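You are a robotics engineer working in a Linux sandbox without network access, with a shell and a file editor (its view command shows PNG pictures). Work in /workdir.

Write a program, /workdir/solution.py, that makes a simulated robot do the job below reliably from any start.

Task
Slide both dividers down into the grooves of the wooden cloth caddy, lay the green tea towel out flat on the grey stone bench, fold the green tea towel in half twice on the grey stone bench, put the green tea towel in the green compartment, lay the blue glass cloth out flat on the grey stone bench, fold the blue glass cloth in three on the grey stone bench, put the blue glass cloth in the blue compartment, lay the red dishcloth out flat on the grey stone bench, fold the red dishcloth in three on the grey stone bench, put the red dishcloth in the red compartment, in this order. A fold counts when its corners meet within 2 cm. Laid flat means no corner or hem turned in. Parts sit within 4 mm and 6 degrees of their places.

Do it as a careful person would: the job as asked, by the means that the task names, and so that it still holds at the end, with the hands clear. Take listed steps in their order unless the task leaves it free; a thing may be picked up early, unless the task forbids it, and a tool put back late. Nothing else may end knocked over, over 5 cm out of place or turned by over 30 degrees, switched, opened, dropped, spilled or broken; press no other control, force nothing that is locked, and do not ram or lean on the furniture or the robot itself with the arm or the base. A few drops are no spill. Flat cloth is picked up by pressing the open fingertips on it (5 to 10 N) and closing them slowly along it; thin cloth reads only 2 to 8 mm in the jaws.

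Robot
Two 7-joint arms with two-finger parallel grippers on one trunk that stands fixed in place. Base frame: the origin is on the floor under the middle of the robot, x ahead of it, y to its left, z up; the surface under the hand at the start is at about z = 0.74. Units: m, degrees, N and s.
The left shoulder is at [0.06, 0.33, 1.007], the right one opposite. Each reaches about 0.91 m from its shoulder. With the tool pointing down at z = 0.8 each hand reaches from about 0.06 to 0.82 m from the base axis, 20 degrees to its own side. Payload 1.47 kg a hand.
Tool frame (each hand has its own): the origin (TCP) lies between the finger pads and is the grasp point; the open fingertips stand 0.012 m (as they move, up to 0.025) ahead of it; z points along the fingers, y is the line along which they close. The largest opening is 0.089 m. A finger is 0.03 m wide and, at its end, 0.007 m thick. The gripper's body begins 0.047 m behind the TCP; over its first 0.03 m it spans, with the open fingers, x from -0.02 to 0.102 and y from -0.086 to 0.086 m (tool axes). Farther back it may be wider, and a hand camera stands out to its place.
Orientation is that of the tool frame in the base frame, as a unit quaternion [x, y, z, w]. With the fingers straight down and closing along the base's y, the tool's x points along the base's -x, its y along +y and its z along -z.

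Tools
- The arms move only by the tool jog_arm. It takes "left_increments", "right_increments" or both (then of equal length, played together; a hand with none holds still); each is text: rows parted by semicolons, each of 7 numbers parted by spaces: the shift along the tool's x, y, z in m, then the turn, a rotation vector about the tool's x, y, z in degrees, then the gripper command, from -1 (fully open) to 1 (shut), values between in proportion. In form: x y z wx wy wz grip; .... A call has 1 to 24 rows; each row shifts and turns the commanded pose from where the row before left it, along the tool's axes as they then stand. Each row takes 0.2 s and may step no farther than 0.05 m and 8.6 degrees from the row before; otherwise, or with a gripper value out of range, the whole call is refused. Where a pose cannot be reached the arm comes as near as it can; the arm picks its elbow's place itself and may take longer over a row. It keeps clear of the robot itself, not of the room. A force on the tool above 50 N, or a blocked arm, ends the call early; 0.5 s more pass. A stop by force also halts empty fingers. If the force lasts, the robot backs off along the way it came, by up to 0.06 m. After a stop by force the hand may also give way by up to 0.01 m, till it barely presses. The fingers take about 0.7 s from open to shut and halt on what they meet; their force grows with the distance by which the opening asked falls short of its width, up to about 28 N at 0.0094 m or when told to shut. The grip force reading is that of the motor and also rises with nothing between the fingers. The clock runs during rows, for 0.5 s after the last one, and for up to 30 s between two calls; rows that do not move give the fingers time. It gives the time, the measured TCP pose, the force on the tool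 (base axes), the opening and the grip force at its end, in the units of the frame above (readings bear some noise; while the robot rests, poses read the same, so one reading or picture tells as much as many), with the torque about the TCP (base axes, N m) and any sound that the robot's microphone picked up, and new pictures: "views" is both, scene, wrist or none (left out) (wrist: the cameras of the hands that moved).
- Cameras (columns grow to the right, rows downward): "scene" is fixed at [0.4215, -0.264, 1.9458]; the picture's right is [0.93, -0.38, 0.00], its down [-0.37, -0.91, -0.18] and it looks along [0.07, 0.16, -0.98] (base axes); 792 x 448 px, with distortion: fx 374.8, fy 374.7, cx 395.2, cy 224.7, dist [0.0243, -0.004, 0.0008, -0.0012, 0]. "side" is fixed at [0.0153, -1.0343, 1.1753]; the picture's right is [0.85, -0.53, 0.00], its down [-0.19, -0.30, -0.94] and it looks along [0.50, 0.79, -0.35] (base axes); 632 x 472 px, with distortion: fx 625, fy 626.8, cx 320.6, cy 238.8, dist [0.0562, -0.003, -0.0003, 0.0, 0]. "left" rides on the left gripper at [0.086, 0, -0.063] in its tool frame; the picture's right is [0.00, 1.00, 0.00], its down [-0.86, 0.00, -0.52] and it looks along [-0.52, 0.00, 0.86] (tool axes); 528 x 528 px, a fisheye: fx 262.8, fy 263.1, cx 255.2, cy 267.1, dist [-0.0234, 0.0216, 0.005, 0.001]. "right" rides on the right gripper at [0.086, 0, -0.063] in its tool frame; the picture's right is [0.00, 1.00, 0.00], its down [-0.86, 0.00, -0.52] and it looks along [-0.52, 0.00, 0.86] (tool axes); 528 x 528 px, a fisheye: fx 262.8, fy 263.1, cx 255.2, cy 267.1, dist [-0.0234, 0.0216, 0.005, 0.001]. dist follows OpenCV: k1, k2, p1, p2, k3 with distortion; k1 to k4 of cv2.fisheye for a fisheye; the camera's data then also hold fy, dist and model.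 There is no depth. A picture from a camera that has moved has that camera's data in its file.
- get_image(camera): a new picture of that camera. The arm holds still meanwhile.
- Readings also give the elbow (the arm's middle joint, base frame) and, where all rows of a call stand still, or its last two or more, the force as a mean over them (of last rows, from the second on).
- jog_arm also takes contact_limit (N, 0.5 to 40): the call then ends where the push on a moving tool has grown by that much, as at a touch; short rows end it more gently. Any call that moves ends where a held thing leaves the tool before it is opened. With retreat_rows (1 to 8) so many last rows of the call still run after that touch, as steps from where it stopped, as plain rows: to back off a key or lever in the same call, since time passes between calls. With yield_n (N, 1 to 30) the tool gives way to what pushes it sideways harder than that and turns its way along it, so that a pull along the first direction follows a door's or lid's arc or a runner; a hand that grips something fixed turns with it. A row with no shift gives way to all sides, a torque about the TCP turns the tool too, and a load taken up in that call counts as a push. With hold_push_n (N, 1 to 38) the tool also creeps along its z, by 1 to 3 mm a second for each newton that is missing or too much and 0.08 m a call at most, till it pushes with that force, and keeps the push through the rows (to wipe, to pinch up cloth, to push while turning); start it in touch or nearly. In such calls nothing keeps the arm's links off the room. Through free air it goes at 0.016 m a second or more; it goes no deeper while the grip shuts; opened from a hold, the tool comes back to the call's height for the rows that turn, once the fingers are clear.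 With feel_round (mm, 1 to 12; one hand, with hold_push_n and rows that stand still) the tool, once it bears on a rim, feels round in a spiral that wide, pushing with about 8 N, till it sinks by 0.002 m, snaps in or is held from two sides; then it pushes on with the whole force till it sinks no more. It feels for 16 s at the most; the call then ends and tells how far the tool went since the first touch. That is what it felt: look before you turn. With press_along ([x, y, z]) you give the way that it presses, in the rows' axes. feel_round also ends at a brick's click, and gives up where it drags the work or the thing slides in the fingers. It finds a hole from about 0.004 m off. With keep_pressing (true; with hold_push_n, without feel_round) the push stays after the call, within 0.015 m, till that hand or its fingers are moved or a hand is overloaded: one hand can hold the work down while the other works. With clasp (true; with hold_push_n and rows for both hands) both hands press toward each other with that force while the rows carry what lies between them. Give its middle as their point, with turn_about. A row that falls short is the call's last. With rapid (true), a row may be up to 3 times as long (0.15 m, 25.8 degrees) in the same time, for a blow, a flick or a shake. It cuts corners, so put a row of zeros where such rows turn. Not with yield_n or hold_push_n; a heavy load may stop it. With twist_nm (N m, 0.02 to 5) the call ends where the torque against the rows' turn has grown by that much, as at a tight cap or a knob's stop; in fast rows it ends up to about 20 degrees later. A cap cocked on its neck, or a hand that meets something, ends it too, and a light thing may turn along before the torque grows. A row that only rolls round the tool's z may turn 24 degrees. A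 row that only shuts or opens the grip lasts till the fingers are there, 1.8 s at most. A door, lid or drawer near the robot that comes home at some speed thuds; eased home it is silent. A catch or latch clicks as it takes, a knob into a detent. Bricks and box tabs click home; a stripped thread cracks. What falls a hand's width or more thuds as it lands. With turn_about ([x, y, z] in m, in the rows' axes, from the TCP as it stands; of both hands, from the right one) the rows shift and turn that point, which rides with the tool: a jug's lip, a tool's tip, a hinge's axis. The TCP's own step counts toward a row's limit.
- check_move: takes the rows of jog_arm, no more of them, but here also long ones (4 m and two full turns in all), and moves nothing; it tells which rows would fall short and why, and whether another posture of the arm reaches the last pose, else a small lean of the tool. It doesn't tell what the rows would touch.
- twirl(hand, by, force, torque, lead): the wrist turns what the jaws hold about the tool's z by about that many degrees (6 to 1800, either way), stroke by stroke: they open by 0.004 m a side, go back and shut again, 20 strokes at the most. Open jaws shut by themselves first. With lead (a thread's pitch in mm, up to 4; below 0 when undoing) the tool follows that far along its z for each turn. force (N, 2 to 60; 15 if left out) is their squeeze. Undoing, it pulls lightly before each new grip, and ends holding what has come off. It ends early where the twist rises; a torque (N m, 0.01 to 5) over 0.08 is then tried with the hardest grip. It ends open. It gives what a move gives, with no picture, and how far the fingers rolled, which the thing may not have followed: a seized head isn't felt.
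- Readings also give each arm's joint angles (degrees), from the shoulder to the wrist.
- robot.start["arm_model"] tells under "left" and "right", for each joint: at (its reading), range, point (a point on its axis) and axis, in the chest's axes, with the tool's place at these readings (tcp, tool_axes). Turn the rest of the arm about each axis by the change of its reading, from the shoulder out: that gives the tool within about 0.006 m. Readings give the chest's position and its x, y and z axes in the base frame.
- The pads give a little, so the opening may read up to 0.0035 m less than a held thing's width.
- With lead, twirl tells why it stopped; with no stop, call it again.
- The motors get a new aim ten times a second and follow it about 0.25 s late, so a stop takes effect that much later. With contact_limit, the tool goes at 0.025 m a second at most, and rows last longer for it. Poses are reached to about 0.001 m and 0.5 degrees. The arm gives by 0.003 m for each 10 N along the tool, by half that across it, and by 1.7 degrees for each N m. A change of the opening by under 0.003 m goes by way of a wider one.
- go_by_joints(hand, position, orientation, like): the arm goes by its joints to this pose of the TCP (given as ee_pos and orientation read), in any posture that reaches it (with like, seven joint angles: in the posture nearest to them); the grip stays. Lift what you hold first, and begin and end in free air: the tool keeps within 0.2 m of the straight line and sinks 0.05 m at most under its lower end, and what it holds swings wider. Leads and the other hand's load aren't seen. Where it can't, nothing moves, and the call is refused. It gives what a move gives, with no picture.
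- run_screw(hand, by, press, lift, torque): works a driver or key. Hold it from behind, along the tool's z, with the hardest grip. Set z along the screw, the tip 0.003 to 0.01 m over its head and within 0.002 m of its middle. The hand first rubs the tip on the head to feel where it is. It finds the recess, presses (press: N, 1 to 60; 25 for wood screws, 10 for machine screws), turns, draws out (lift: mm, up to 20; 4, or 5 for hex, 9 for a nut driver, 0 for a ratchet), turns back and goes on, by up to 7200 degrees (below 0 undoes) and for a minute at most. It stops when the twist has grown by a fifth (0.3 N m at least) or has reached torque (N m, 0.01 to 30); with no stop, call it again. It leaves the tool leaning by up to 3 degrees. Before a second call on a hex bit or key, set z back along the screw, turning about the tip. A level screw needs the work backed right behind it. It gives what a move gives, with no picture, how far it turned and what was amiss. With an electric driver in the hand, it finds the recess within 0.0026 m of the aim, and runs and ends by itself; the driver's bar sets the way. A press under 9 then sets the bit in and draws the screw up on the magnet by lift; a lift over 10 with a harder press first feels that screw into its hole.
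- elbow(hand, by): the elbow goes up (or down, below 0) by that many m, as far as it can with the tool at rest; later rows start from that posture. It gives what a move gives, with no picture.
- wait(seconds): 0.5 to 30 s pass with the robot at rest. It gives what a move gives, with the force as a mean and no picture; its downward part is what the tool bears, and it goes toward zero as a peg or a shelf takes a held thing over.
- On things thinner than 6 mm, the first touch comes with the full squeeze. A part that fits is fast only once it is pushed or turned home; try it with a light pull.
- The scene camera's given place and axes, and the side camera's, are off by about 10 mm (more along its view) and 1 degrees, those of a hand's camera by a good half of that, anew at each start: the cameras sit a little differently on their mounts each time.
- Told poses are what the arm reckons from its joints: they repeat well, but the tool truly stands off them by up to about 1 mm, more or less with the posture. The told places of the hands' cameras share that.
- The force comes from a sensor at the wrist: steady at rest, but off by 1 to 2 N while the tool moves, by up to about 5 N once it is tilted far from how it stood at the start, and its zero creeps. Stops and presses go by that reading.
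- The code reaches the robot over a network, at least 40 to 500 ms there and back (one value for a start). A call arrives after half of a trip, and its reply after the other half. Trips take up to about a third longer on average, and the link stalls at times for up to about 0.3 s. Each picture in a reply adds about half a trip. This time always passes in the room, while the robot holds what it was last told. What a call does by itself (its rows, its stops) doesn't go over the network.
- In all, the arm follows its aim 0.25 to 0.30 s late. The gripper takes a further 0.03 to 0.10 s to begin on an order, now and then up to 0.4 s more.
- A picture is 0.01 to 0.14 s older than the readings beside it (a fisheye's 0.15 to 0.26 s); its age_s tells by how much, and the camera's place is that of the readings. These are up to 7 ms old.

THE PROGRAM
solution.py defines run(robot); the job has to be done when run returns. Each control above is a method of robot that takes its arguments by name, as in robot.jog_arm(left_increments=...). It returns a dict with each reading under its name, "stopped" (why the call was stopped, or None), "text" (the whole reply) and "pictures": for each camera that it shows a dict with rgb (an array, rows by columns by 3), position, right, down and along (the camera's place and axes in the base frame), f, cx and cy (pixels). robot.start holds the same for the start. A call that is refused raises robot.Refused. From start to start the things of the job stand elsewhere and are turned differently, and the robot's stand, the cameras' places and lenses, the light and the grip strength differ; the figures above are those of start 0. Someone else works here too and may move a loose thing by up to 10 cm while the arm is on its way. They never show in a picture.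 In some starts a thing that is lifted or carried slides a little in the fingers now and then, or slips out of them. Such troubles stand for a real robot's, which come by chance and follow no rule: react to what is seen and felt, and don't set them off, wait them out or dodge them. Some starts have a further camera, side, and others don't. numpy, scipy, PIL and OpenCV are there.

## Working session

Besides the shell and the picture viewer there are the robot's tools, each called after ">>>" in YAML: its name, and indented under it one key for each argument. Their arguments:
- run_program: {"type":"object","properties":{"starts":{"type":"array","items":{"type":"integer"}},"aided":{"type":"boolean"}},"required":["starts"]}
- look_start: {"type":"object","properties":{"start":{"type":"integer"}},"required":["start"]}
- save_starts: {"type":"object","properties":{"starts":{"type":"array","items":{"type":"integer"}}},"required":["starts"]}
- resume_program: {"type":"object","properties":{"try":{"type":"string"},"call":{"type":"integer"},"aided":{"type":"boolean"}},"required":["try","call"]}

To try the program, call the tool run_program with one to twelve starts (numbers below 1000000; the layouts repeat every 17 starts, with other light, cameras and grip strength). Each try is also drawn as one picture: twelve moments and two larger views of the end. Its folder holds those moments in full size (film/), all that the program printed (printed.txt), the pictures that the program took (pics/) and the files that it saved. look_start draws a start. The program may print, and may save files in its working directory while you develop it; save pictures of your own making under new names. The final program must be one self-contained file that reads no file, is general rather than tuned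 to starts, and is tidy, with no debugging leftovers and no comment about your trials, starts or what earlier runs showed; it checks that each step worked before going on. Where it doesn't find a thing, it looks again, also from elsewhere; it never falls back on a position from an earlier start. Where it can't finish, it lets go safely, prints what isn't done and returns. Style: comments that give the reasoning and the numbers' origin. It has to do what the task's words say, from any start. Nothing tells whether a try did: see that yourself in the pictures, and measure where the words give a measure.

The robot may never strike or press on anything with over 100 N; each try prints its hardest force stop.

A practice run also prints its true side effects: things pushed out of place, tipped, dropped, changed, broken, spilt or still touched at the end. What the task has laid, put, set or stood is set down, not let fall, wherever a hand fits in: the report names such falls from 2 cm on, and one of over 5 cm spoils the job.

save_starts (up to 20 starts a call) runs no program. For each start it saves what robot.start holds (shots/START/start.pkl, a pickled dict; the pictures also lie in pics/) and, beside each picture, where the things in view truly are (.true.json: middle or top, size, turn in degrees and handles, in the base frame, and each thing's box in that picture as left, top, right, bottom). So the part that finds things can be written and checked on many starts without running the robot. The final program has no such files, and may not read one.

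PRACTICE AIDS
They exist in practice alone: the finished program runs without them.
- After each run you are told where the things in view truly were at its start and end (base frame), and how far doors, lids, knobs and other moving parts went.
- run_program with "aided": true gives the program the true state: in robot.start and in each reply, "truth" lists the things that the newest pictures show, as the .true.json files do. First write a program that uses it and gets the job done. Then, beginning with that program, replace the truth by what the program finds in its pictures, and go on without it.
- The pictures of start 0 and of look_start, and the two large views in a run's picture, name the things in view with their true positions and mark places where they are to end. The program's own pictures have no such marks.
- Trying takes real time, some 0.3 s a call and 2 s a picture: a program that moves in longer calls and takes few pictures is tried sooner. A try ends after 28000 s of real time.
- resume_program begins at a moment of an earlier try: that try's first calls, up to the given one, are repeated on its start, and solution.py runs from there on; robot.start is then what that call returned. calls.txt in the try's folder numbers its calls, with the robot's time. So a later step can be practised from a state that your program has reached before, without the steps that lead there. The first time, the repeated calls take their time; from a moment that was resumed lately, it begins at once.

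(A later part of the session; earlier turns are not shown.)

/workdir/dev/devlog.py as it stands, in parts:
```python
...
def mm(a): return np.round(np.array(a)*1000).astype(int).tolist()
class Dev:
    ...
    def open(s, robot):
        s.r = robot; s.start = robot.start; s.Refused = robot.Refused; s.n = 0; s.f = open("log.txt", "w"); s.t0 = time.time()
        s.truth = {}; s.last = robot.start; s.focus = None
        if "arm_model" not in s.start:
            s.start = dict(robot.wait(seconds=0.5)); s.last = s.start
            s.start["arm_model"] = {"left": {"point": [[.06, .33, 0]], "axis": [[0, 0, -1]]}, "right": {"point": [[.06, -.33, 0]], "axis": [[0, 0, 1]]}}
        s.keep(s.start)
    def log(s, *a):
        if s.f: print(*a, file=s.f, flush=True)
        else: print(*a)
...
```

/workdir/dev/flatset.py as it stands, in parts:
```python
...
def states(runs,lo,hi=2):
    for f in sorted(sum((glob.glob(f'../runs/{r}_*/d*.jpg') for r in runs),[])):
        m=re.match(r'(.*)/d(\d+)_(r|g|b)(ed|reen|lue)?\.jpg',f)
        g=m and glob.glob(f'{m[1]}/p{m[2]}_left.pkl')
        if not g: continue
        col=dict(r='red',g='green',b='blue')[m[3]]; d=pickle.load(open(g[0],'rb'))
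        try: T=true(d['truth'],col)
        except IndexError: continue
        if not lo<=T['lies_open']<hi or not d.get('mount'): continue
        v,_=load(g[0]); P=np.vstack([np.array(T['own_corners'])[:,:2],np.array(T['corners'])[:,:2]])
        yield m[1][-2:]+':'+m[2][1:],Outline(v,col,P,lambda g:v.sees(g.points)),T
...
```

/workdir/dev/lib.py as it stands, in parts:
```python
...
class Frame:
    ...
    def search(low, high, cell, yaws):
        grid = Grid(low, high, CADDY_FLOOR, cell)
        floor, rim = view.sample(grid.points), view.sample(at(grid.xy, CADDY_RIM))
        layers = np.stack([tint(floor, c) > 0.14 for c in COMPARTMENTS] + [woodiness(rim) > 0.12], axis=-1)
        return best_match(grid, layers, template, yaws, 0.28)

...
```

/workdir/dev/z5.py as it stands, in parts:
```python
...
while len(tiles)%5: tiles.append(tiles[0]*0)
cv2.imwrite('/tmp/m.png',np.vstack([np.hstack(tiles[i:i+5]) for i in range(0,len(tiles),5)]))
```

```bash
cd /workdir/dev; python3 - <<'E'
import glob,re
for r in ('044','049'):
  print(r)
  rows=[]
  for d in sorted(glob.glob(f'../runs/{r}_start*')):
    for l in open(d+'/log.txt'):
        if l.startswith('STATE step'): col=l.split()[-3]
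        if l.startswith('CREASE'): cr=l.strip()[7:]
        if l.startswith('PINCH'): pin=l.strip()[8:]
        if l.startswith('ZTRUE'): zt=l.strip()[6:]
        m=re.match(r'RESULT (\d+) before (\[[^\]]*\]).*len (\[[^\]]*\]) skew (\d+)',l)
        if m: bef=m[2]
        m=re.match(r'RESULT (\d+) fold23\w* (\[[^\]]*\]) z (\[[^\]]*\]) len (\[[^\]]*\]) excess (\[[^\]]*\]) wavy ([\d.]+)',l)
        if m: rows.append((cr.split()[0] if r=='049' else '',d[-3:],m[1],col[0],m[2],'len',m[4],'ex',m[5],m[6],'bef',bef,re.sub(r"[ '{}:]","",cr[2:] if r=='049' else cr), re.sub(r" [\d.]+/\d+ ","",pin)))
  for x in sorted(rows): print(*[str(v).replace(', ',',') for v in x])
E
grep -B1 -A0 "TROUBLE there is no room" ../runs/049_*/log.txt | grep "NO ROOM" | cut -c9-260
```

```text
044
 131 485 b [67,71,-1,0] len [90,248,87,251] ex [16,11] 3.2 bef [237,242,0,-4] 0.018l(259,0),r(259,0) l 40 p0=2.3 r 40 p1=2.3
 131 609 r [68,86,-1,-1] len [88,239,77,252] ex [14,7] 7.1 bef [230,236,2,2] 0.018l(264,0),r(264,0) l 40 p0=2.3 r 40 p0=2.0
 133 383 b [67,67,2,7] len [82,248,86,251] ex [16,9] 5.4 bef [237,234,10,5] 0.018l(261,0),r(261,0) l 40 p1=2.4 r 40 p0=2.4
 133 579 r [62,48,2,3] len [79,257,79,243] ex [19,6] 9.6 bef [243,234,1,3] 0.018l(260,0),r(260,0) l 40 p0=2.1 r 40 p0=2.4
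 134 628 b [54,66,9,11] len [87,239,73,243] ex [9,7] 8.2 bef [238,241,4,5] 0.018l(266,0),r(266,0) l 48 p1=2.4
 134 766 r [71,65,6,4] len [82,247,88,243] ex [12,11] 13.4 bef [241,233,10,14] 0.018l(262,0),r(262,0) l 40 p0=2.4 r 40 p0=2.4
 136 465 b [67,72,-6,0] len [94,250,75,244] ex [12,10] 6.9 bef [232,241,-8,-7] 0.018l(269,0),r(269,0) l 40 p0=2.8 r 40 p0=2.4
 136 541 b [94,87,-2,-1] len [87,242,85,251] ex [11,11] 4.1 bef [237,238,14,11] 0.018l(265,0),r(265,10) l 40 p1=2.4 r 40 p10=2.1
 136 856 r [68,67,-1,15] len [75,245,86,248] ex [12,7] 5.8 bef [232,237,21,11] 0.018l(96,0),r(276,30) l 40 p0=2.4 r 40 p30=2.4
 137 1195 b [61,69,14,13] len [71,247,85,247] ex [11,4] 12.1 bef [234,244,6,14] 0.018l(274,0),r(274,10) l 40 p1=2.4 r 40 p10=3.5
 137 1345 r [69,42,13,5] len [93,257,80,246] ex [18,13] 8.7 bef [239,239,-1,2] 0.018l(279,0),r(279,0) l 40 p0=2.4 r 40 p0=2.4
 137 659 b [83,65,10,5] len [94,252,77,248] ex [15,11] 9.6 bef [239,243,0,1] 0.018l(272,0),r(272,0) l 40 p0=2.0 r 40 p1=2.4
 137 995 b [88,70,20,8] len [92,241,73,256] ex [15,13] 12.4 bef [236,240,7,1] 0.018l(270,0),r(270,0) l 40 p1=2.4 r 40 p1=2.4
 138 1011 b [56,64,12,9] len [89,247,87,241] ex [10,12] 5.4 bef [239,242,-3,0] 0.018l(272,0),r(272,0) l 40 p0=2.1 r 40 p0=2.1
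 138 1535 r [72,63,6,-7] len [94,245,65,248] ex [11,13] 12.6 bef [234,233,4,-1] 0.018l(99,0),r(99,0) l 40 p0=2.1 r 40 p0=2.3
 138 1605 r [73,73,4,6] len [90,243,84,252] ex [23,11] 15.0 bef [234,230,-1,10] 0.018l(267,0),r(267,0) l 40 p0=2.3 r 40 p0=2.3
 138 1689 r [70,64,2,8] len [90,251,90,242] ex [14,13] 4.9 bef [236,236,5,5] 0.018l(270,0),r(270,0) l 40 p0=2.3 r 40 p1=2.3
 138 652 b [60,61,10,5] len [70,234,91,238] ex [3,10] 5.6 bef [240,236,5,5] 0.018l(93,0),r(93,0) l 40 p0=2.3 r 40 p0=2.3
 138 746 b [71,72,8,-1] len [85,236,81,247] ex [12,10] 8.9 bef [244,238,0,0] 0.018l(95,0),r(95,0) l 40 p1=2.3 r 40 p1=2.3
 139 1103 b [75,79,19,5] len [76,245,78,250] ex [15,2] 9.6 bef [243,240,-4,-2] 0.018l(259,0),r(259,0) l 40 p0=1.9 r 40 p0=1.9
 139 1352 r [65,78,5,12] len [86,244,84,254] ex [17,13] 8.7 bef [226,235,13,22] 0.018l(281,0),r(281,0) l 40 p1=2.2 r 40 p1=2.2
 140 1047 b [65,65,1,-5] len [83,237,82,244] ex [8,6] 6.2 bef [237,240,-2,1] 0.018l(104,0),r(104,10) l 40 p0=2.3 r 40 p10=2.3
 140 1203 r [73,63,9,8] len [80,252,87,254] ex [19,8] 6.6 bef [239,245,-2,-2] 0.018l(283,0),r(283,0) l 40 p1=3.0 r 40 p1=2.3
 140 948 b [39,64,-4,0] len [70,240,89,239] ex [6,14] 7.2 bef [238,242,-3,-2] 0.018l(264,0),r(264,0) l 40 p1=2.3 r 40 p0=2.7
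 141 1418 b [69,65,1,9] len [77,238,90,241] ex [6,8] 6.7 bef [235,242,5,1] 0.018l(271,0),r(271,0) l 40 p1=2.4 r 40 p0=2.4
 142 1280 b [68,67,10,9] len [93,250,69,248] ex [16,7] 6.5 bef [241,241,4,8] 0.018l(271,0),r(271,0) l 40 p1=2.4 r 40 p0=2.4
 142 1376 b [63,62,4,0] len [85,241,89,249] ex [15,10] 6.2 bef [240,237,3,5] 0.018l(93,0),r(93,0) l 40 p1=2.9 r 40 p1=2.4
 142 1612 r [64,76,3,2] len [82,244,94,250] ex [15,13] 9.4 bef [233,245,4,0] 0.018l(269,0),r(269,0) l 40 p0=2.4 r 40 p0=2.4
049
-1 143 1167 b [71,65,1,3] len [72,246,78,249] ex [11,2] 3.9 bef [239,237,6,9] 0.018l(269,0),r(269,0) l 40 p0=2.4 r 40 p0=2.4
-1 144 690 b [78,100,15,6] len [110,253,78,241] ex [12,25] 5.4 bef [223,237,23,13] 0.018l(266,0),r(266,0) l 40 p1=2.5 r 40 p0=2.2
-1 144 911 r [65,72,2,6] len [75,241,91,262] ex [21,8] 5.6 bef [235,240,9,10] 0.018l(267,0),r(267,0) l 40 p1=2.5 r 40 p0=2.5
-1 145 1115 r [83,71,3,7] len [88,246,79,247] ex [13,9] 5.6 bef [236,240,6,1] 0.018l(267,0),r(267,0) l 40 p0=2.0 r 40 p0=2.3
-1 145 552 b [80,63,11,11] len [73,241,85,249] ex [14,8] 10.2 bef [241,236,4,5] 0.018l(266,0),r(266,0) l 40 p0=2.3 r 40 p0=2.3
-1 145 682 b [49,55,25,16] len [79,239,76,247] ex [9,2] 7.5 bef [216,237,25,14] 0.018l(271,0),r(271,0) l 40 p0=2.3 r 40 p0=2.3
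-1 146 682 b [79,84,0,5] len [79,247,73,243] ex [11,2] 4.9 bef [239,242,-2,-4] 0.018l(263,0),r(263,0) l 40 p0=2.4 r 40 p0=1.9
-1 147 1242 r [67,94,0,3] len [69,249,95,246] ex [14,13] 8.2 bef [236,235,14,13] 0.018l(260,0),r(260,0) l 40 p1=2.3 r 40 p0=2.3
-1 147 647 b [92,91,9,-1] len [90,250,90,239] ex [11,13] 5.5 bef [238,233,18,3] 0.018l(100,0),r(100,0) l 40 p0=2.3 r 40 p1=2.3
-1 150 1028 r [58,95,6,5] len [72,250,97,240] ex [12,15] 5.7 bef [243,238,6,3] 0.018l(270,0),r(270,0) l 40 p1=2.3 r 40 p0=2.3
-1 150 1072 r [60,97,5,5] len [74,245,95,242] ex [15,16] 6.3 bef [234,243,8,4] 0.018l(266,0),r(266,0) l 40 p0=2.1 r 40 p0=2.3
-1 150 1305 r [96,70,-7,1] len [96,253,74,237] ex [15,15] 5.3 bef [233,246,0,-3] 0.018l(94,0),r(94,0) l 40 p0=3.7 r 40 p0=2.3
-1 150 452 b [58,73,32,4] len [79,245,93,245] ex [11,12] 23.3 bef [244,247,4,3] 0.018l(95,0),r(95,0) l 48 p0=2.8
-1 150 883 r [96,88,2,8] len [94,258,91,239] ex [19,17] 6.1 bef [244,232,3,7] 0.018l(93,0),r(93,0) l 40 p0=2.3 r 40 p0=2.3
-1 154 1000 b [98,64,9,23] len [72,246,93,255] ex [22,11] 8.6 bef [246,227,9,15] 0.018l(262,0),r(262,0) l 40 p0=2.4 r 40 p0=2.4
-1 155 1069 b [68,76,-5,-6] len [71,246,93,246] ex [12,11] 7.1 bef [236,244,5,4] 0.018l(267,0),r(267,0) l 40 p0=2.4 r 40 p0=2.4
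-1 155 706 b [98,95,-1,1] len [90,253,90,243] ex [15,14] 5.9 bef [236,243,1,-4] 0.018l(105,0),r(105,0) l 40 p0=2.4 r 40 p0=2.4
1 143 1045 b [94,83,7,8] len [101,242,85,245] ex [6,19] 5.6 bef [240,234,6,11] 0.018l(108,0),r(288,30) l 40 p0=2.4 r 40 p30=2.4
1 144 1013 r [71,98,7,2] len [83,241,95,246] ex [9,17] 6.7 bef [232,244,9,6] 0.018l(276,0),r(276,0) l 40 p0=2.5 r 40 p0=2.2
1 144 761 b [92,94,8,4] len [93,235,95,247] ex [10,17] 7.9 bef [233,237,17,11] 0.018l(96,0),r(96,0) l 40 p0=2.5 r 40 p0=2.5
1 145 1025 r [85,95,8,11] len [77,252,94,249] ex [17,13] 7.8 bef [239,241,6,5] 0.018l(264,0),r(264,0) l 40 p0=2.3 r 40 p1=2.3
1 146 1066 r [94,97,-4,8] len [95,241,90,247] ex [10,16] 6.5 bef [237,238,-1,5] 0.018l(252,0),r(252,0) l 40 p0=2.4 r 40 p1=2.4
1 147 1299 r [89,84,0,6] len [94,251,79,244] ex [15,12] 10.1 bef [232,237,-5,0] 0.018l(268,0),r(268,0) l 40 p1=2.3 r 40 p0=2.0
1 150 1240 r [53,75,7,4] len [90,246,73,250] ex [13,11] 6.4 bef [237,239,6,5] 0.018l(99,0),r(99,0) l 40 p0=2.1 r 40 p0=2.3
1 150 1385 r [70,95,6,5] len [73,249,92,251] ex [16,14] 5.5 bef [237,243,0,4] 0.018l(94,0),r(94,0) l 40 p0=2.3 r 40 p0=2.3
1 150 534 b [38,69,3,14] len [75,249,88,244] ex [15,10] 11.6 bef [238,241,3,9] 0.018l(96,0),r(96,0) l 40 p0=2.3 r 40 p1=2.3
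1 151 488 b [96,95,2,3] len [89,241,91,256] ex [16,12] 3.0 bef [243,240,7,4] 0.018l(265,0),r(265,0) l 40 p0=2.4 r 40 p0=2.4
1 151 711 b [92,82,-1,8] len [91,255,87,247] ex [17,12] 5.7 bef [241,240,-8,-1] 0.018l(280,0),r(280,10) l 40 p0=2.0 r 40 p10=2.4
1 151 878 r [66,95,14,4] len [73,256,93,255] ex [24,14] 7.0 bef [229,240,12,5] 0.018l(272,0),r(272,0) l 40 p0=2.4 r 40 p1=2.0
1 151 968 r [96,91,4,6] len [94,241,92,249] ex [14,16] 7.2 bef [245,234,0,6] 0.018l(269,0),r(269,0) l 40 p1=2.4 r 40 p0=2.4
1 152 1001 r [94,110,0,-1] len [89,242,105,252] ex [14,28] 4.6 bef [239,237,7,4] 0.018l(260,0),r(260,0) l 40 p0=2.5 r 40 p1=2.5
1 152 1042 r [90,96,-2,5] len [89,243,94,252] ex [16,15] 4.0 bef [233,244,6,8] 0.018l(266,0),r(266,0) l 40 p0=2.5 r 40 p1=2.5
1 152 832 b [74,72,1,-2] len [81,252,75,247] ex [14,1] 3.6 bef [237,242,15,4] 0.018l(274,0),r(274,0) l 40 p0=2.5 r 40 p0=2.5
1 154 1127 b [71,77,0,-3] len [85,243,78,244] ex [9,6] 7.0 bef [242,239,-1,4] 0.018l(262,0),r(262,0) r 48 p0=2.4
1 154 1450 r [73,59,7,1] len [77,239,95,242] ex [7,14] 10.8 bef [235,236,5,4] 0.018l(271,0),r(271,0) l 40 p1=2.4 r 40 p1=2.4
1 154 1547 r [39,94,7,12] len [91,258,82,240] ex [19,12] 8.5 bef [238,244,4,6] 0.018l(269,0),r(269,0) l 40 p0=2.4 r 40 p1=1.9
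1 155 1003 b [64,74,9,9] len [88,249,68,242] ex [10,6] 6.7 bef [237,240,7,-1] 0.018l(263,0),r(263,0) l 40 p0=2.4 r 40 p0=2.0
1 155 1148 b [78,77,5,2] len [74,251,75,251] ex [17,-2] 4.6 bef [239,235,3,6] 0.018l(96,0),r(96,0) l 40 p0=2.4 r 40 p0=2.4
1 155 1385 b [92,90,-1,3] len [91,236,91,248] ex [6,15] 7.9 bef [235,242,1,6] 0.018l(92,0),r(92,0) l 40 p0=2.4 r 40 p0=2.4
049_start143/log.txt-NO ROOM 6 22 -0.007 {'l': (array([0.7169, 0.2801, 1.0342]), 120, array([  5., -14.])), 'r': (array([0.7041, 0.1756, 1.0283]), 236, array([38., 21.]))}
049_start143/log.txt-NO ROOM 5 6 -0.007 {'r': (array([0.2239, 0.0504, 0.7505]), 270, array([32.,  0.]))}
049_start145/log.txt-NO ROOM 1 13 -0.002 {'r': (array([0.2552, 0.02  , 0.7661]), 270, array([51.,  0.]))}
049_start148/log.txt-NO ROOM 1 3 -0.004 {'l': (array([0.5303, 0.1026, 0.7695]), 171, array([-0., -0.]))}
049_start155/log.txt-NO ROOM 3 17 -0.007 {'l': (array([0.6916, 0.0993, 1.0033]), 140, array([  6., -13.])), 'r': (array([ 0.6914, -0.0392,  1.0033]), 220, array([ 6., 12.]))}
049_start155/log.txt-NO ROOM 5 6 -0.004 {'r': (array([0.2239, 0.02  , 0.7505]), 270, array([32.,  0.]))}
```

```bash
cd /workdir/dev; cat > lf.py <<'E'
import sys,glob,re
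for d in sorted(glob.glob(f'../runs/{sys.argv[1]}')):
    out=[]
    for l in open(d+'/log.txt'):
        if l.startswith('STATE step'): out.append('\n ['+l.split()[-3]+']')
        elif l.startswith('STATE'):
            m=re.match(r'STATE (\d+) \w+ t\d+ fill ([\d.]+) true ([\d.]+)(?: short (\[.*?\]) blunt (\[.*?\]))?( FLAT)?',l)
            out.append(f"{float(m[2])*100:.0f}"+(f"s{max(eval(m[4]))}b{max(eval(m[5]))}" if m[4] else '')+('FLAT' if m[6] else ''))
        elif l.startswith('TWO'): out.append('O' if 'over True' in l else 'T')
        elif l.startswith('ONE'): out.append('1')
        elif l.startswith('SWEEP none'): out.append('x')
        elif l.startswith('SWEEP'): out.append('~')
        elif l.startswith('TROUBLE'): out.append('!'+l.split()[-1])
        elif l.startswith('RESULT') and 'fold' in l: out.append('F@'+l.split()[1])
    print(d[-3:],*out[2:])
E
python3 lf.py '049_start1[45][38]'
```

```text
143 
 [green] 1 1 26 T 55 T 46 T 58 T 50 1 48 T !move 47 1 32 T 54 T 77s112b4 ~ 77s90b8 ~ 79s83b9 ~ 79s81b5 ~ 76 T 77s113b13 ~ 80s89b9 ~ 82s65b6 ~ 82s67b6 ~ 83s70b7 ~ 82s80b7 T 96s28b10 ~ 98s9b10 ~ 99s11b3FLAT F@609 !crooked 47 T 97s9b4FLAT F@650 F@695 
 [blue] 1 38 T 44 T 47 T 96s14b15 ~ 98s9b11 ~ 99s8b11 ~ 97s11b11 ~ 99s5b14 O 80s49b13 ~ 79s45b8 ~ 83s39b10 ~ 83s32b9 ~ 86s30b10 ~ 92s16b13 ~ 95s14b4 ~ 94s10b5 ~ 97s6b6FLAT F@1045 !crooked 40 T 66 T 75s95b9 ~ 75s68b15 x x T 93s11b4 ~ 98s5b5FLAT F@1167 !move 29 1 50 T 44 1 31 T 45 T 45 T 43 T 75s63b17 ~ 73s69b16 ~ 71 T 73s83b7 ~ 70 T 71 T 97s7b17 ~ 97s28b4 ~ 98s22b5
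148 
 [green] 1 1 25 1 32 T 69 T 69 T 98s13b4 ~ 98s11b5FLAT F@243 F@283 
 [blue] 1 30 T 32 T 38 T 59 T 91s35b9 ~ 90s44b10 ~ 91s30b7 ~ 95s26b7 ~ 96s26b8 ~ 97s24b8 ~ 98s24b7 ~ 98s21b7 ~ 98s22b7 ~ 99s22b8 O 61 T 71 T 97s35b5 ~ 93s36b5 ~ 93s32b6 ~ 97s21b6 ~ 99s20b6 ~ 99s11b14 ~ 99s10b12 ~ 99s8b10 ~ 100s5b14 ~ 100s5b11 O 66 T 84s32b6 ~ 85s39b5 ~ 82s34b5 ~ 86s29b6 ~ 87s30b4 ~ 97s10b15 ~ 97s13b18 ~ 98s8b18 ~ 97s10b17 ~ 96s16b11 ~ 98s16b8 1 41 T 41 1 47 T 86s36b26 ~ 90s39b13 ~ 90s39b15 ~ 95s29b4 ~ 93s38b4 ~ 95s20b8 ~ 97s26b8 ~ 98s25b9 ~ 98s23b8 ~ 98s11b12 ~ 98s5b16 O 73s80b12 ~ 72s70b8 ~ 71 T 77s69b16 ~ 77s70b16 ~ 72 T 75s66b15 ~ 77s68b13 !move 77s68b14 ~ 82s68b13 ~ 79s65b19 x ~ 81s60b17 O 53 1 39 1 35 T 78s38b14 ~ 91s22b18 ~ 95s11b12 ~ 96s11b18 ~ 94s11b17 ~ 96s11b18 ~ 97s9b18 O 74s63b16 x ~ 77s65b7 ~ 76s54b15 ~ 76s41b19 ~ 75s48b12 ~ 78s51b12 ~ 81s56b12 x x ~ 82s51b12 T 86s37b11 ~ 84s48b10
153 
 [green] 1 1 28 1 40 1 29 1 37 T 44 T 93s32b6 ~ 92s46b6 x ~ 91s44b5 T 98s9b3FLAT F@384 !meet 50 T 59 T 91s37b4 x x x T !cloth 90s49b3 ~ 93s29b4 ~ 95s21b14 ~ 97s24b3 ~ 97s7b5FLAT F@681 F@725 
 [blue] 1 39 T 59 T 92s20b16 ~ 96s13b13 ~ 98s9b13 ~ 98s8b15 ~ 98s7b16 O 79s55b17 x x ~ 81s48b15 x ~ 83s42b14 ~ 83s34b7 ~ 86s33b8 x ~ 88s32b7 x T 93s18b16 ~ 96s11b8 ~ 99s7b9 ~ 99s12b9 ~ 99s12b8 ~ 100s3b8 ~ 99s5b9 ~ 99s6b9 O 74s65b16 ~ 73s54b8 ~ 81s51b13 ~ 79s40b13 ~ 82s44b11 ~ 81s38b17 ~ 81s42b11 ~ 82s41b10 T 71 T 74s69b6 x ~ 67 1 31 1 32 T 32 T 70 T 76s78b5 ~ 74s58b7 x ~ 76s48b17 T 82s51b10 ~ 78s45b17 ~ 81s47b13 ~ 81s47b10 T 82s54b15 ~ 81s41b17 ~ 80s48b15 ~ 81s49b10 T 82s58b17 ~ 78s58b10 x ~ 80s55b12 T 83s52b12 ~ 81s43b15 ~ 80s48b14
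```

```bash
cd /workdir/dev; cat src/d_outline.py; diff src_old6/i_fold.py src/i_fold.py | grep -A3 -B3 "part" | cut -c1-200
```

```text
# ---------------------------------------------------------------- seeing cloth

CLOTH_SIZE = {"green": (0.384, 0.27), "blue": (0.239, 0.239), "red": (0.238, 0.238)}  # without white hems


class Tip:
    """A convex corner of a silhouette. outward is the bearing of its bisector, out of the cloth, and
    trust the chance that it is one of the cloth's own corners and not the end of a crease.
    clean is near 1 where it also lies open: square, and with the weave along both edges."""

    def __init__(self, xy, outward, trust=1.0, clean=1.0):
        self.xy, self.outward, self.trust, self.clean = np.array(xy, float), outward, trust, clean


class Outline:
    """A cloth's silhouette on the bench."""

    def __init__(self, view, colour, rough, shown):
        self.view, self.colour = view, colour
        self.grid = grid = Grid(rough.min(axis=0) - 0.03, rough.max(axis=0) + 0.03, BENCH_Z + 0.003, 0.001)
        self.rgb = view.sample(grid.points)
        self.dye = tint(cv2.GaussianBlur(self.rgb, (0, 0), 1.0), colour) * shown(grid)
        dyed = (self.dye > 0.4 * np.median(self.dye[self.dye > 0.14])).astype(np.uint8)
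        # Closing bridges the white lines of the pattern.
        closed = cv2.morphologyEx(cv2.medianBlur(dyed, 3), cv2.MORPH_CLOSE, grid.disc(0.009))
        border = max(cv2.findContours(closed, cv2.RETR_EXTERNAL, cv2.CHAIN_APPROX_NONE)[0], key=cv2.contourArea)
        self.mask = cv2.drawContours(np.zeros_like(closed), [border], 0, 1, -1)
        self.area = float(self.mask.sum()) * grid.cell ** 2
        self.inside = grid.xy[::4, ::4][self.mask[::4, ::4] > 0]
        self.centre = self.inside.mean(axis=0)
        self.whole = bool(view.sees(grid.points)[cv2.dilate(self.mask, grid.disc(0.008)) > 0].all())
        rim = ndimage.gaussian_filter1d(grid.low + border[:, 0, ::-1] * grid.cell, 1.5, axis=0, mode="wrap")
        if cv2.contourArea(rim.astype(np.float32), oriented=True) < 0:
            rim = rim[::-1]
        way = np.r_[0, np.cumsum(np.linalg.norm(np.diff(rim, axis=0), axis=1))]
        self.rim = np.column_stack([np.interp(np.arange(0, way[-1], 0.001), way, c) for c in rim.T])  # anticlockwise, 1 mm apart
        self.slope = (np.gradient(self.dye, axis=0) + 1j * np.gradient(self.dye, axis=1)) * cv2.erode(self.mask, grid.disc(0.003))
        self.tips = self.find_tips()

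    def nearest(self, xy):
        return self.rim[np.linalg.norm(self.rim - xy, axis=1).argmin()]

    def box(self):
        """The frame, along its length and pointing away from the robot, and the size of the least box around it."""
        middle, size, yaw = cv2.minAreaRect((self.rim * 1000).astype(np.float32))
        return Frame(*np.array(middle) / 1000, wrap(yaw + 90 * (size[1] > size[0]), 180)), np.sort(size)[::-1] / 1000

    def along_weave(self, xy, direction):
        """Near 1 where the pattern at xy runs along or square to direction, as it does at a hem."""
        slope = self.slope[np.linalg.norm(self.grid.xy - xy, axis=-1) < 0.022] / complex(*direction)
        strength = np.abs(slope) ** 2
        return float((strength * np.cos(4 * np.angle(slope))).sum() / (strength.sum() + 0.03))

    def find_tips(self):
        rim = self.rim
        before, after = rim - np.roll(rim, 20, axis=0), np.roll(rim, -20, axis=0) - rim
        bend = np.degrees(np.arctan2(before[:, 0] * after[:, 1] - before[:, 1] * after[:, 0], (before * after).sum(axis=1)))
        tips = []
        for i in np.flatnonzero((bend == ndimage.maximum_filter1d(bend, 31, mode="wrap")) & (bend > 35)):
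            edges = [fit_line(rim[(i + sign * np.arange(4, 28)) % len(rim)]) for sign in (-1, 1)]
            apex = crossing(*edges)
            if norm(apex - rim[i]) > 0.008:
                apex = rim[i]
            (_, a), (_, b) = edges
            angle = np.degrees(np.arccos(np.clip(a @ b, -1, 1)))
            # A crease through a hem makes an angle above 90 degrees, with one edge askew to the weave,
            # and it lies nearer to the middle than the corner that it hides.
            weave = [self.along_weave(p + 0.008 * d, d) for p, d in edges]
            odds = (90 - angle) / 20 + 1.6 * sum(weave) + 3.5 * (norm(apex - self.centre) / np.sqrt(self.area) - 0.9)
            clean = np.exp(-((angle - 90) / 20) ** 2) * np.clip(min(weave) / 0.7, 0, 1)
            tips.append(Tip(apex, bearing(-a - b), 1 / (1 + np.exp(-odds)), clean))
        return tips


def waviness(shade, mask):
    """How many degrees the pattern in a 1 mm grid strays from its main direction. Pleats and puckers bend its lines."""
    inner = ndimage.distance_transform_edt(mask) > 5
    if not inner.any():
        return 45.0
    slope = (np.gradient(shade, axis=0) + 1j * np.gradient(shade, axis=1)) * inner
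    weave = np.abs(slope) ** 2 * np.exp(4j * np.angle(slope))  # alike for warp and weft
    return float(np.percentile(np.abs(np.angle(ndimage.gaussian_filter(weave, 10)[inner] / weave.sum(), deg=True)), 97)) / 4


def raggedness(outline, corner, *toward):
    """How far the pattern in the 6 cm at a corner is from plain rows and columns, which make a picture of
    rank one. Where the top layer ends short or is turned in, its lines break off."""
    steps = np.arange(0.002, 0.06, 0.001)[:, None]
    rows, columns = (steps * unit(point - corner) for point in toward)
    strengths = np.linalg.svd(outline.grid.value(outline.dye, corner + rows[:, None] + columns), compute_uv=False)
    return norm(strengths[1:]) / max(strengths[0], 1e-9)


class Quad:
    """The four straight sides that fit an outline best. Its corners go anticlockwise from the near right one."""

    def __init__(self, outline):
        rim = outline.rim
        corners = cv2.boxPoints(cv2.minAreaRect((rim * 1000).astype(np.float32))) / 1000
        corners = np.array(sorted(corners, key=lambda c: bearing(c - outline.centre)), float)
        for _ in range(2):
            ends = [np.linalg.norm(rim - c, axis=1).argmin() for c in corners]
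            runs = [np.roll(rim, -a, axis=0)[:max((b - a) % len(rim), 10)] for a, b in zip(ends, np.roll(ends, -1))]
            runs = [run[len(run) // 10:-len(run) // 10] for run in runs]
            lines = [fit_line(run) for run in runs]
            corners = np.array([crossing(lines[i - 1], lines[i]) for i in range(4)])
        self.corners = corners
        self.sides = np.roll(corners, -1, axis=0) - corners
        self.lengths = np.linalg.norm(self.sides, axis=1)
        self.diagonals = np.linalg.norm(corners[2:] - corners[:2], axis=1)


class Spread:
    """What an outline lacks of the whole cloth lying out."""

    def __init__(self, outline):
        rim = outline.rim
        self.corners = self.full_corners(outline)
        self.fill = outline.area / np.prod(CLOTH_SIZE[outline.colour])
        ends = [np.linalg.norm(rim - c, axis=1).argmin() for c in self.corners]
        self.shown = rim[ends]
        self.missing = np.linalg.norm(self.corners - self.shown, axis=1)
        self.hems = np.roll(self.corners, -1, axis=0) - self.corners
        # A limp cloth lies a little askew, so each corner is judged by its own two hems.
        edges = [[fit_line(rim[(end + sign * np.arange(16, 56)) % len(rim)]) for sign in (-1, 1)] for end in ends]
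        points = np.array([crossing(*pair) for pair in edges])
        self.angles = np.array([np.degrees(np.arccos(np.clip(a @ b, -1, 1))) for (_, a), (_, b) in edges])
        self.blunt = np.array([norm(p - outline.nearest(p)) for p in points])
        self.short = np.linalg.norm(self.hems, axis=1) - np.linalg.norm(np.roll(points, -1, axis=0) - points, axis=1)
        self.opened = self.fill > 0.72 and self.missing.max() < 0.1
        # The narrowest flap that stays turned in is 15 mm wide, and as a dog's ear 10 mm deep.
        self.flat = self.fill > 0.962 and self.blunt.max() < 0.0078 and self.short.max() < 0.012

    @staticmethod
    def full_corners(outline):
        """The rectangle of the cloth's size that covers the outline and runs along as much of the rim as it can."""
        half, best = np.array(CLOTH_SIZE[outline.colour]) / 2, (-np.inf, None)
        for yaw in np.arange(0, 180, 0.5):
            frame = Frame(0, 0, yaw)
            rim = frame.to_own(outline.rim[::3])
            low, high = np.percentile(rim, [4, 96], axis=0)
            for flush in ((0, 0), (0, 1), (1, 0), (1, 1)):
                middle = np.where(flush, high - half, low + half)
                beyond = (np.abs(rim - middle) - half).max(axis=1)
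                score = np.exp(-(beyond / 0.004) ** 2).sum() - np.maximum(beyond - 0.004, 0).sum() / 0.005
                if score > best[0]:
                    best = (score, frame.to_base(middle + half * CORNERS))
        return best[1]


def find_cloth(view, colour, work, anywhere=False):
    """The outline of a cloth on the bench (anywhere: on the caddy too), or None where too little of it shows."""
    def shown(grid):
        middle, width = COMPARTMENTS[colour]
        uv = work.caddy.to_own(grid.xy)
        clear = (np.abs(uv - [0, middle]) > [CADDY_HALF[0], width / 2 + 0.01] if anywhere else np.abs(uv) > CADDY_HALF).any(axis=-1)
        if work.tray and colour == "red":
            clear &= (np.abs(work.tray.to_own(grid.xy)) > TRAY_HALF + 0.015).any(axis=-1)
        return view.sees(grid.points) & clear & (grid.xy[..., 0] > work.front)

    grid = Grid((work.front, -1.25), (work.back + 0.03, work.left_wall + 0.03), BENCH_Z, 0.004)
    near = np.linalg.norm(grid.xy - view.position[:2], axis=-1) < 1.3 * (view.position[2] - BENCH_Z)
    dyed = ((tint(view.sample(grid.points), colour) > 0.16) & shown(grid) & near).astype(np.uint8)
    blobs = cv2.morphologyEx(cv2.medianBlur(dyed, 3), cv2.MORPH_CLOSE, grid.disc(0.016))
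    count, labels, stats, _ = cv2.connectedComponentsWithStats(blobs)
    if count < 2 or stats[1:, cv2.CC_STAT_AREA].max() * grid.cell ** 2 < 0.003:
        return None
    return Outline(view, colour, grid.xy[labels == 1 + stats[1:, cv2.CC_STAT_AREA].argmax()], shown)
---
>     open_side = np.zeros(2)  # from the cloth's middle toward the corners that need care: the last pinched, then the loose ones
55c55
<         return any(self.work.draw_apart([a + inset * unit(b - a), b + inset * unit(a - b)], np.ptp(quad.diagonals) / 2 + 0.002, 5)
---
>         return any(self.work.draw_apart([a + inset * unit(b - a), b + inset * unit(a - b)], np.ptp(quad.diagonals) / 2 + 0.002)
59c59,60
<         """How both hands pinch the line that lies this part of the way from the near side to the far."""
---
>         """How both hands pinch the line that lies this part of the way from the hem that will be lowest, and the
>         direction toward that hem. Corners that have been pinched curl, and would roll in if they came beneath."""
60a62
>         part, sense = (1 - part, -1) if self.open_side[0] < 0 else (part, 1)
66,67c68,69
<                 DEV.log("CREASE", inset, {h[0]: (round(p.yaw), round(norm(p.lean))) for h, p in plan[1].items()})  #DEV
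<                 return plan[1], across(along)
--
---
>         """Lift the line one third in from one hem and carry it over the other: a zigzag of three layers."""
169c172
<         part, gap = 0.67, 0.04
---
>         part, gap = 2 / 3, 0.04
173,177c176,181
<         way = part * self.long - 0.65 * gap  # what the jaws gather has gone that much of the way already
<         top, taut = 0.058, 0.002
<         w.carry(*({h: aloft(p.tip[:2] + way * (1 - np.cos(np.pi * k)) / 2 * forward - SIDE[h] * taut * across(forward), 0.003 + 0.009 * k + top * np.sin(np.pi * k), p.yaw, p.lean)
<                    for h, p in now.items()} for k in np.linspace(0.1, 1, 10)), speed=0.1)
<         self.place = self.place + self.long / 3 * forward
---
>         way = part * self.long - 0.85 * gap  # what the jaws gather has gone that much of the way already
>         # The arch stays low enough to leave the lowest third lying, and the hands draw the crease taut by 2 mm each.
>         arch = [(way * (1 - np.cos(np.pi * k)) / 2, 0.003 + 0.009 * k + 0.058 * np.sin(np.pi * k)) for k in np.linspace(0.1, 1, 10)]
>         w.carry(*({h: aloft(p.tip[:2] + ahead * forward + [0, 0.002 * SIDE[h]], height, p.yaw, p.lean) for h, p in now.items()}
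```

```bash
cd /workdir/dev; for x in "143 1167 1215" "145 552 600" "155 1148 1195" "155 1385 1430"; do set -- $x; echo "== $x"; awk -v a=$2 -v b=$3 '/^#/{n=substr($1,2)+0} n>=a&&n<=b' ../runs/049_start$1/log.txt | grep -E "^(SCOOP|TRACK|NO ROOM|RESULT|TROUBLE)" | cut -c1-210; done; grep -h "SCOOP overhang" ../runs/049_*/log.txt | awk '{printf "%s/%s ",$3,$4} $3>5{print ""}' | tr '\n' '|'
cat > mm.py <<'E'
import sys,glob,cv2,numpy as np,re
# mm.py dir a b [dir a b ...]
ims=[]
A=sys.argv[1:]
for d,a,b in zip(A[::3],A[1::3],A[2::3]):
    for f in sorted(glob.glob(f'../runs/{d}/d*_[bgr].jpg')):
        n=int(re.search(r'/d(\d+)_',f)[1])
        if int(a)<=n<=int(b):
            im=cv2.imread(f); k=260/max(im.shape[:2]); im=cv2.resize(im,None,fx=k,fy=k,interpolation=cv2.INTER_AREA)
            c=np.zeros((262,262,3),np.uint8); c[:im.shape[0],:im.shape[1]]=im; cv2.putText(c,f'{d[-3:]}:{n}',(2,12),0,.45,(0,255,255),1); ims.append(c)
while len(ims)%7: ims.append(np.zeros_like(ims[0]))
cv2.imwrite('/tmp/m.png',np.vstack([np.hstack(ims[i:i+7]) for i in range(0,len(ims),7)])); print(len(ims))
E
python3 mm.py 049_start153 830 1330
```

```text
== 143 1167 1215
RESULT 1167 fold239x80 [71, 65, 1, 3] z [20, 7, 0, 20] len [72, 246, 78, 249] excess [11, 2] wavy 3.9  C [[-42, -114], [29, -118], [42, 125], [-23, 126]]
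RESULT 1179 slid [71, 65, 1, 3] z [21, 7, 0, 19] len [246, 78, 249, 70]  C [[-116, 38], [-116, -33], [127, -34], [125, 31]]
SCOOP overhang 2 11
SCOOP overhang 2 11
SCOOP overhang 1 11
SCOOP overhang 16 7
TRACK [199, 51, 67] [32. -0.] 270 [[203, 81, 21], [211, 11, 4], [450, 58, 1], [420, 119, 26]]
NO ROOM 5 6 -0.007 {'r': (array([0.2239, 0.0504, 0.7505]), 270, array([32.,  0.]))}
TROUBLE there is no room for that move
== 145 552 600
RESULT 552 fold239x80 [80, 63, 11, 11] z [25, 14, 0, 4] len [73, 241, 85, 249] excess [14, 8] wavy 10.2  C [[-50, -112], [-30, 121], [33, 129], [30, -105]]
RESULT 564 slid [78, 57, 9, 13] z [25, 17, 0, 4] len [241, 88, 248, 72]  C [[-117, 33], [115, 46], [134, -9], [-100, -44]]
SCOOP overhang -9 10
SCOOP overhang 4 10
SCOOP overhang 17 6
TRACK [248, 20, 67] [32. -0.] 270 [[241, 50, 12], [471, 62, 21], [491, 10, 1], [262, -23, 4]]
NO ROOM 1 13 -0.002 {'r': (array([0.2552, 0.02  , 0.7661]), 270, array([51.,  0.]))}
TROUBLE there is no room for that move
== 155 1148 1195
RESULT 1148 fold239x80 [78, 77, 5, 2] z [20, 0, 2, 19] len [74, 251, 75, 251] excess [17, -2] wavy 4.6  C [[25, 125], [-52, 111], [-25, -121], [51, -110]]
RESULT 1159 slid [77, 77, 4, 2] z [21, 0, 2, 19] len [249, 73, 251, 73]  C [[-120, 38], [-116, -39], [119, -40], [117, 37]]
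SCOOP overhang 2 11
SCOOP overhang -4 11
SCOOP overhang 7 14
TRACK [199, 20, 67] [32.  0.] 270 [[198, 62, 18], [208, -15, -7], [443, 3, 3], [416, 81, 21]]
NO ROOM 5 6 -0.004 {'r': (array([0.2239, 0.02  , 0.7505]), 270, array([32.,  0.]))}
TROUBLE there is no room for that move
== 155 1385 1430
RESULT 1385 fold239x80 [92, 90, -1, 3] z [9, 5, 7, 3] len [91, 236, 91, 248] excess [6, 15] wavy 7.9  C [[42, 118], [50, -117], [-40, -123], [-50, 115]]
RESULT 1396 slid [92, 91, 0, 0] z [8, 5, 7, 3] len [246, 90, 237, 91]  C [[-118, 46], [120, 42], [119, -49], [-119, -46]]
SCOOP overhang 7 15
TRACK [199, 20, 67] [32.  0.] 270 [[203, 64, 5], [441, 64, 6], [442, -26, 8], [207, -27, -6]]
SCOOP first 12.4 23.3
SCOOP 12.4 23.3 [ 0.3  0.5 -0.1]
TRACK [225, 20, 10] [51.  0.] 270 [[207, 65, 25], [440, 65, 6], [441, -26, 8], [206, -18, 15]]
TROUBLE the layers do not lie smoothly between the fingers
-1/11 8/14 |8/15 |2/11 2/11 1/11 16/7 |10/11 |16/6 |11/10 |6/16 |12/9 |19/3 |-9/10 4/10 17/6 |13/9 |6/16 |12/9 |18/4 |7/15 |11/11 |7/14 |12/9 |8/14 |12/9 |13/7 |15/7 |8/14 |10/11 |3/10 16/7 |6/16 |18/4 |-1/10 13/9 |5/10 15/7 |12/10 |10/11 |5/11 15/7 |3/12 18/3 |12/10 |12/10 |14/8 |17/5 |1/10 13/9 |7/14 |7/15 |6/16 |2/11 -4/11 7/14 |7/15 |35
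```

View /tmp/m.png

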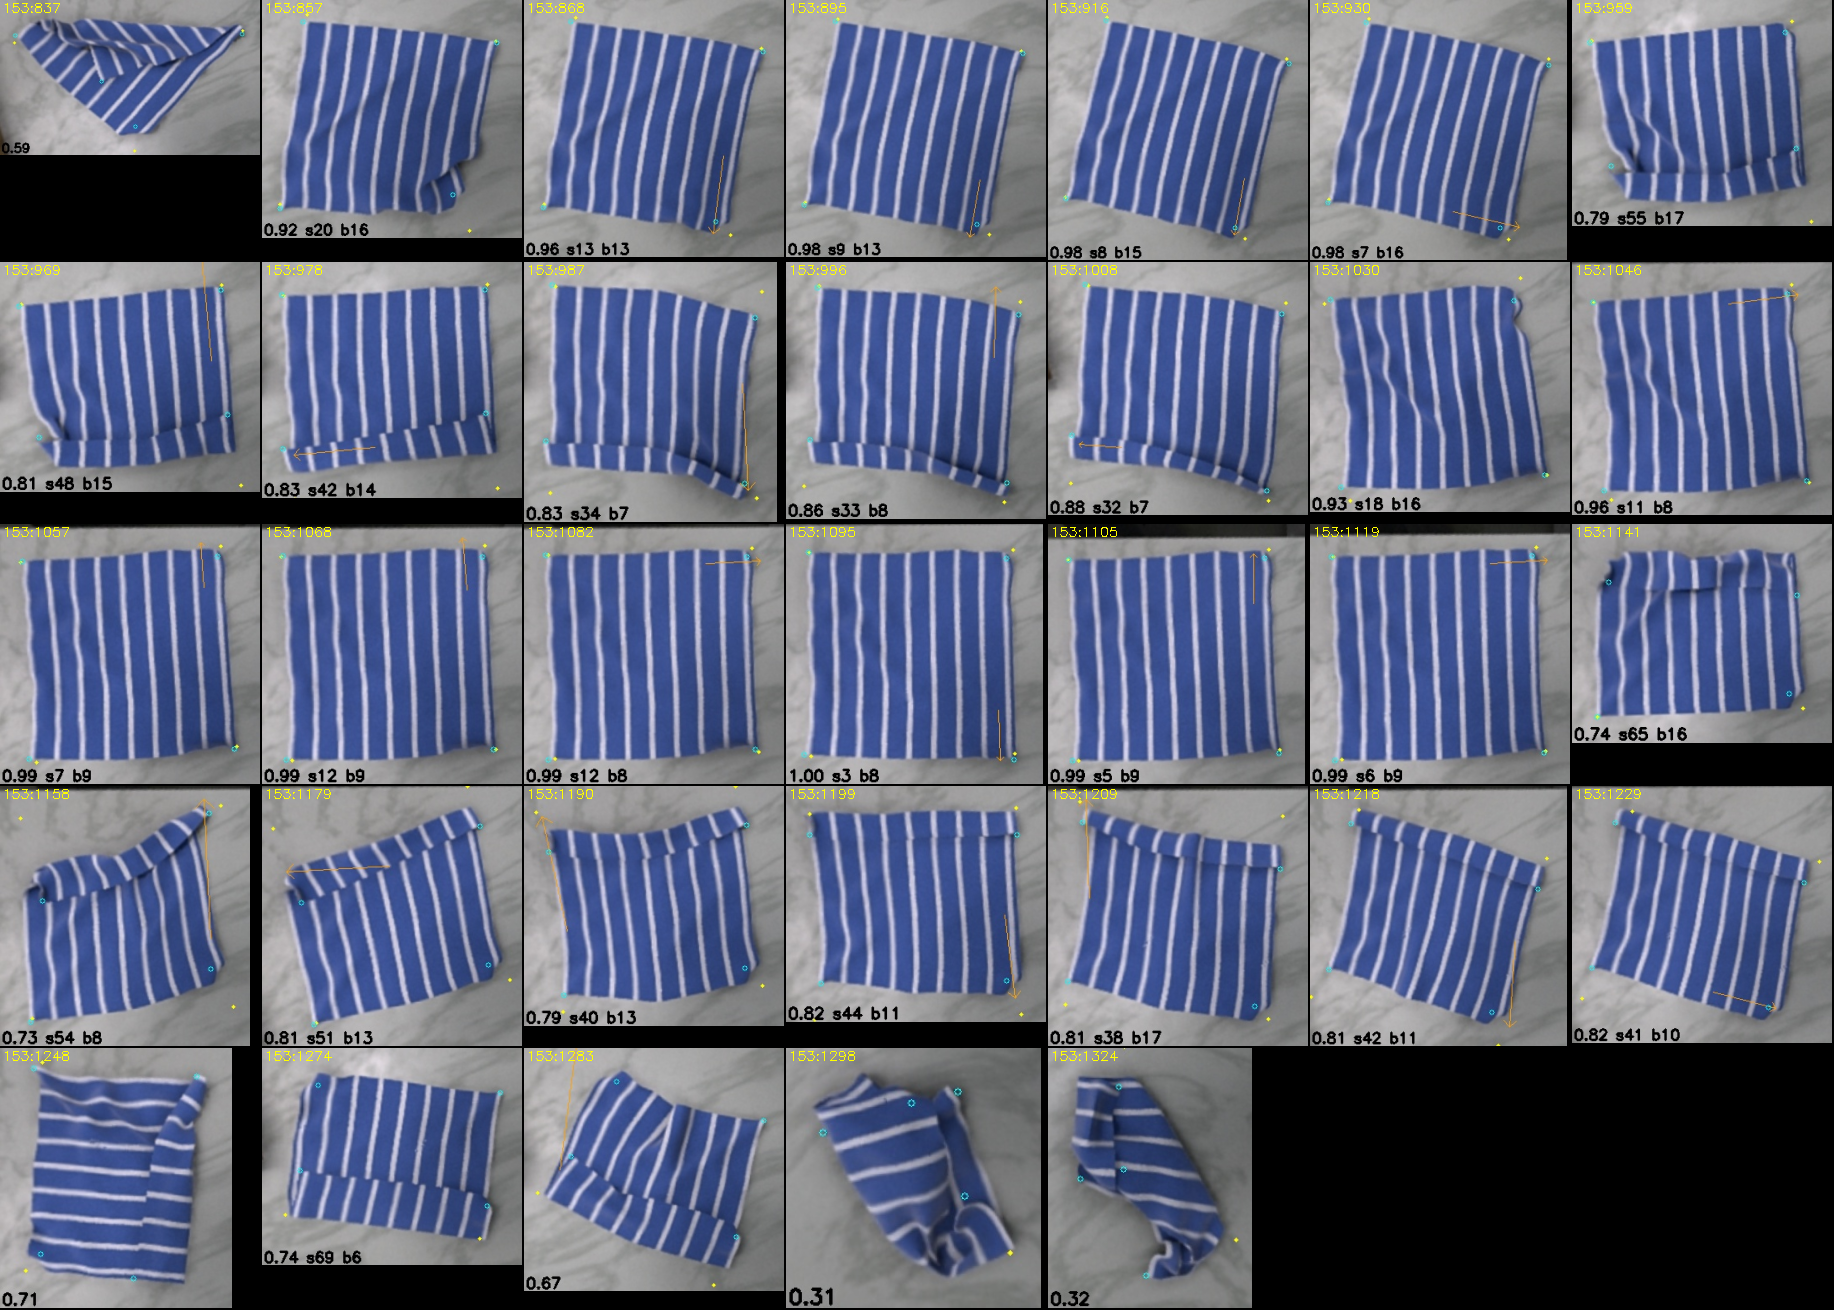

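```bash
cd /workdir/dev; python3 - <<'E'
import glob,cv2,numpy as np,re
ims=[]
for d,a,b in (('146',395,523),('145',660,723),('150',515,578),('154',1127,1172),('155',290,342),('152',560,612)):
    for f in sorted(glob.glob(f'../runs/049_start{d}/d*_[bgr]*.jpg')):
        n=int(re.search(r'/d(\d+)_',f)[1])
        if a<=n<=b and 'far' not in f and 'slid' not in f:
            im=cv2.imread(f); k=330/max(im.shape[:2]); im=cv2.resize(im,None,fx=k,fy=k,interpolation=cv2.INTER_AREA)
            c=np.zeros((332,332,3),np.uint8); c[:im.shape[0],:im.shape[1]]=im; cv2.putText(c,f'{d[-3:]}:{n}',(2,12),0,.45,(0,255,255),1); ims.append(c)
while len(ims)%6: ims.append(np.zeros_like(ims[0]))
cv2.imwrite('/tmp/m.png',np.vstack([np.hstack(ims[i:i+6]) for i in range(0,len(ims),6)])); print(len(ims))
E
awk '/^#/{n=substr($1,2)+0} n>=395&&n<=444' ../runs/049_start146/log.txt | grep -E "^[A-Z]" | cut -c1-220; awk '/^#/{n=substr($1,2)+0} n>=640&&n<=682' ../runs/049_start145/log.txt | grep -E "^[A-Z]" | cut -c1-220; grep -hE "RAGGED|fold384" ../runs/04[49]_*/log.txt | sed 's/RESULT//; s/ C .*//' | paste - - | cut -c1-200 | head -5
```

```text
18
SWEEP l 28 {} pitch 0 F 2.0 anchor [-2.2  0.3  6. ] None
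STATE 402 green t1410 fill 0.98 true 0.98 short [13, 5, 2, 1] blunt [4, 2, 1, 0] 
SWEEP l 13 {} pitch 15 F 2.4 anchor [ 1.8 -0.1  4.4] None
STATE 412 green t1436 fill 0.95 true 0.95 short [17, 4, 5, 4] blunt [5, 2, 1, 1] 
SWEEP r 17 {} pitch 0 F 3.5 anchor [-1.9  0.4  5.6] None
STATE 420 green t1457 fill 0.97 true 0.97 short [7, 7, 5, 2] blunt [4, 3, 1, 0] FLAT
CREASE 1 0.018 {'l': (91, 0), 'r': (271, 0)}
RESULT 428 before [267, 271, 383, 383, 475, 461] z [1, 20, 7, 1] len [269, 370, 268, 372] skew 7  C [[133, 200], [-133, 186], [-128, -197], [143, -183]]
PINCH 8 l 40 p0 2.9/6 =2.4 r 40 p0 3.2/5 =2.4
HANG [[-22, -200, -116], [27, -179, -114], [5, 193, -118], [-5, 188, -119]] [[-0.0, 0.0], [0.0, 0.0]]
RESULT 443 fold384x135 [52, 8, 387, 358, 392, 353] z [0, 0, 0, 5] len [133, 384, 136, 379] excess [4, 3] wavy 8.5  C [[58, 201], [21, 164], [65, -191], [69, -186]]
RAGGED 0.161 0.105
STATE 642 blue t2612 fill 0.98 true 0.96 short [1, 6, 10, 17] blunt [5, 1, 2, 7] 
SWEEP r 17 {} pitch 0 F 2.7 anchor [-0.6 -0.7  5.2] None
STATE 650 blue t2640 fill 0.98 true 0.96 short [12, 0, 7, 13] blunt [6, 8, 0, 3] 
SWEEP l 13 {} pitch 0 F 1.3 anchor [-0.9 -0.5  5.6] None
STATE 660 blue t2661 fill 0.99 true 0.98 short [1, 4, 2, 12] blunt [7, 1, 0, 9] 
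SWEEP r 13 {} pitch 0 F 1.5 anchor [-0.5 -0.5  4.7] None
STATE 668 blue t2682 fill 0.99 true 0.98 short [11, 1, 4, 3] blunt [7, 7, 0, 0] FLAT
CREASE -1 0.018 {'l': (271, 0), 'r': (271, 0)}
RESULT 668 before [216, 237, 25, 14] z [0, 7, 5, 0] len [243, 235, 238, 236] skew 2  C [[-122, -121], [-122, 121], [115, 125], [95, -105]]
PINCH 8 l 40 p0 2.9/8 =2.3 r 40 p0 2.9/11 =2.3
ZEND [ 0.2 -3.5  1.7] [-0.3  2.6  0.1]
ZTRUE [53, 51, 28, 18]
RESULT 682 fold239x80 [49, 55, 25, 16] z [14, 16, 0, 0] len [79, 239, 76, 247] excess [9, 2] wavy 7.5  C [[-36, -118], [-39, 118], [16, 134], [13, -93]]
 293 fold384x135 [8, 15, 384, 392, 388, 389] z [1, 0, 0, 12] len [134, 380, 135, 388] excess [14, 3] wavy 9.6 	RAGGED 0.095 0.076
 299 fold384x135 [7, 13, 392, 384, 391, 385] z [5, 5, 11, 0] len [130, 378, 128, 383] excess [2, 0] wavy 8.4 	RAGGED 0.086 0.116
 186 fold384x135 [3, 5, 390, 391, 389, 392] z [1, 3, 0, 0] len [131, 382, 129, 388] excess [10, -1] wavy 9.8 	RAGGED 0.081 0.17
 226 fold384x135 [6, 10, 387, 395, 395, 387] z [1, 0, 3, 0] len [134, 381, 137, 382] excess [6, 6] wavy 7.3 	RAGGED 0.107 0.062
 250 fold384x135 [5, 9, 391, 395, 395, 392] z [1, 0, 0, 3] len [134, 384, 137, 382] excess [9, 7] wavy 6.8 	RAGGED 0.107 0.08
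```

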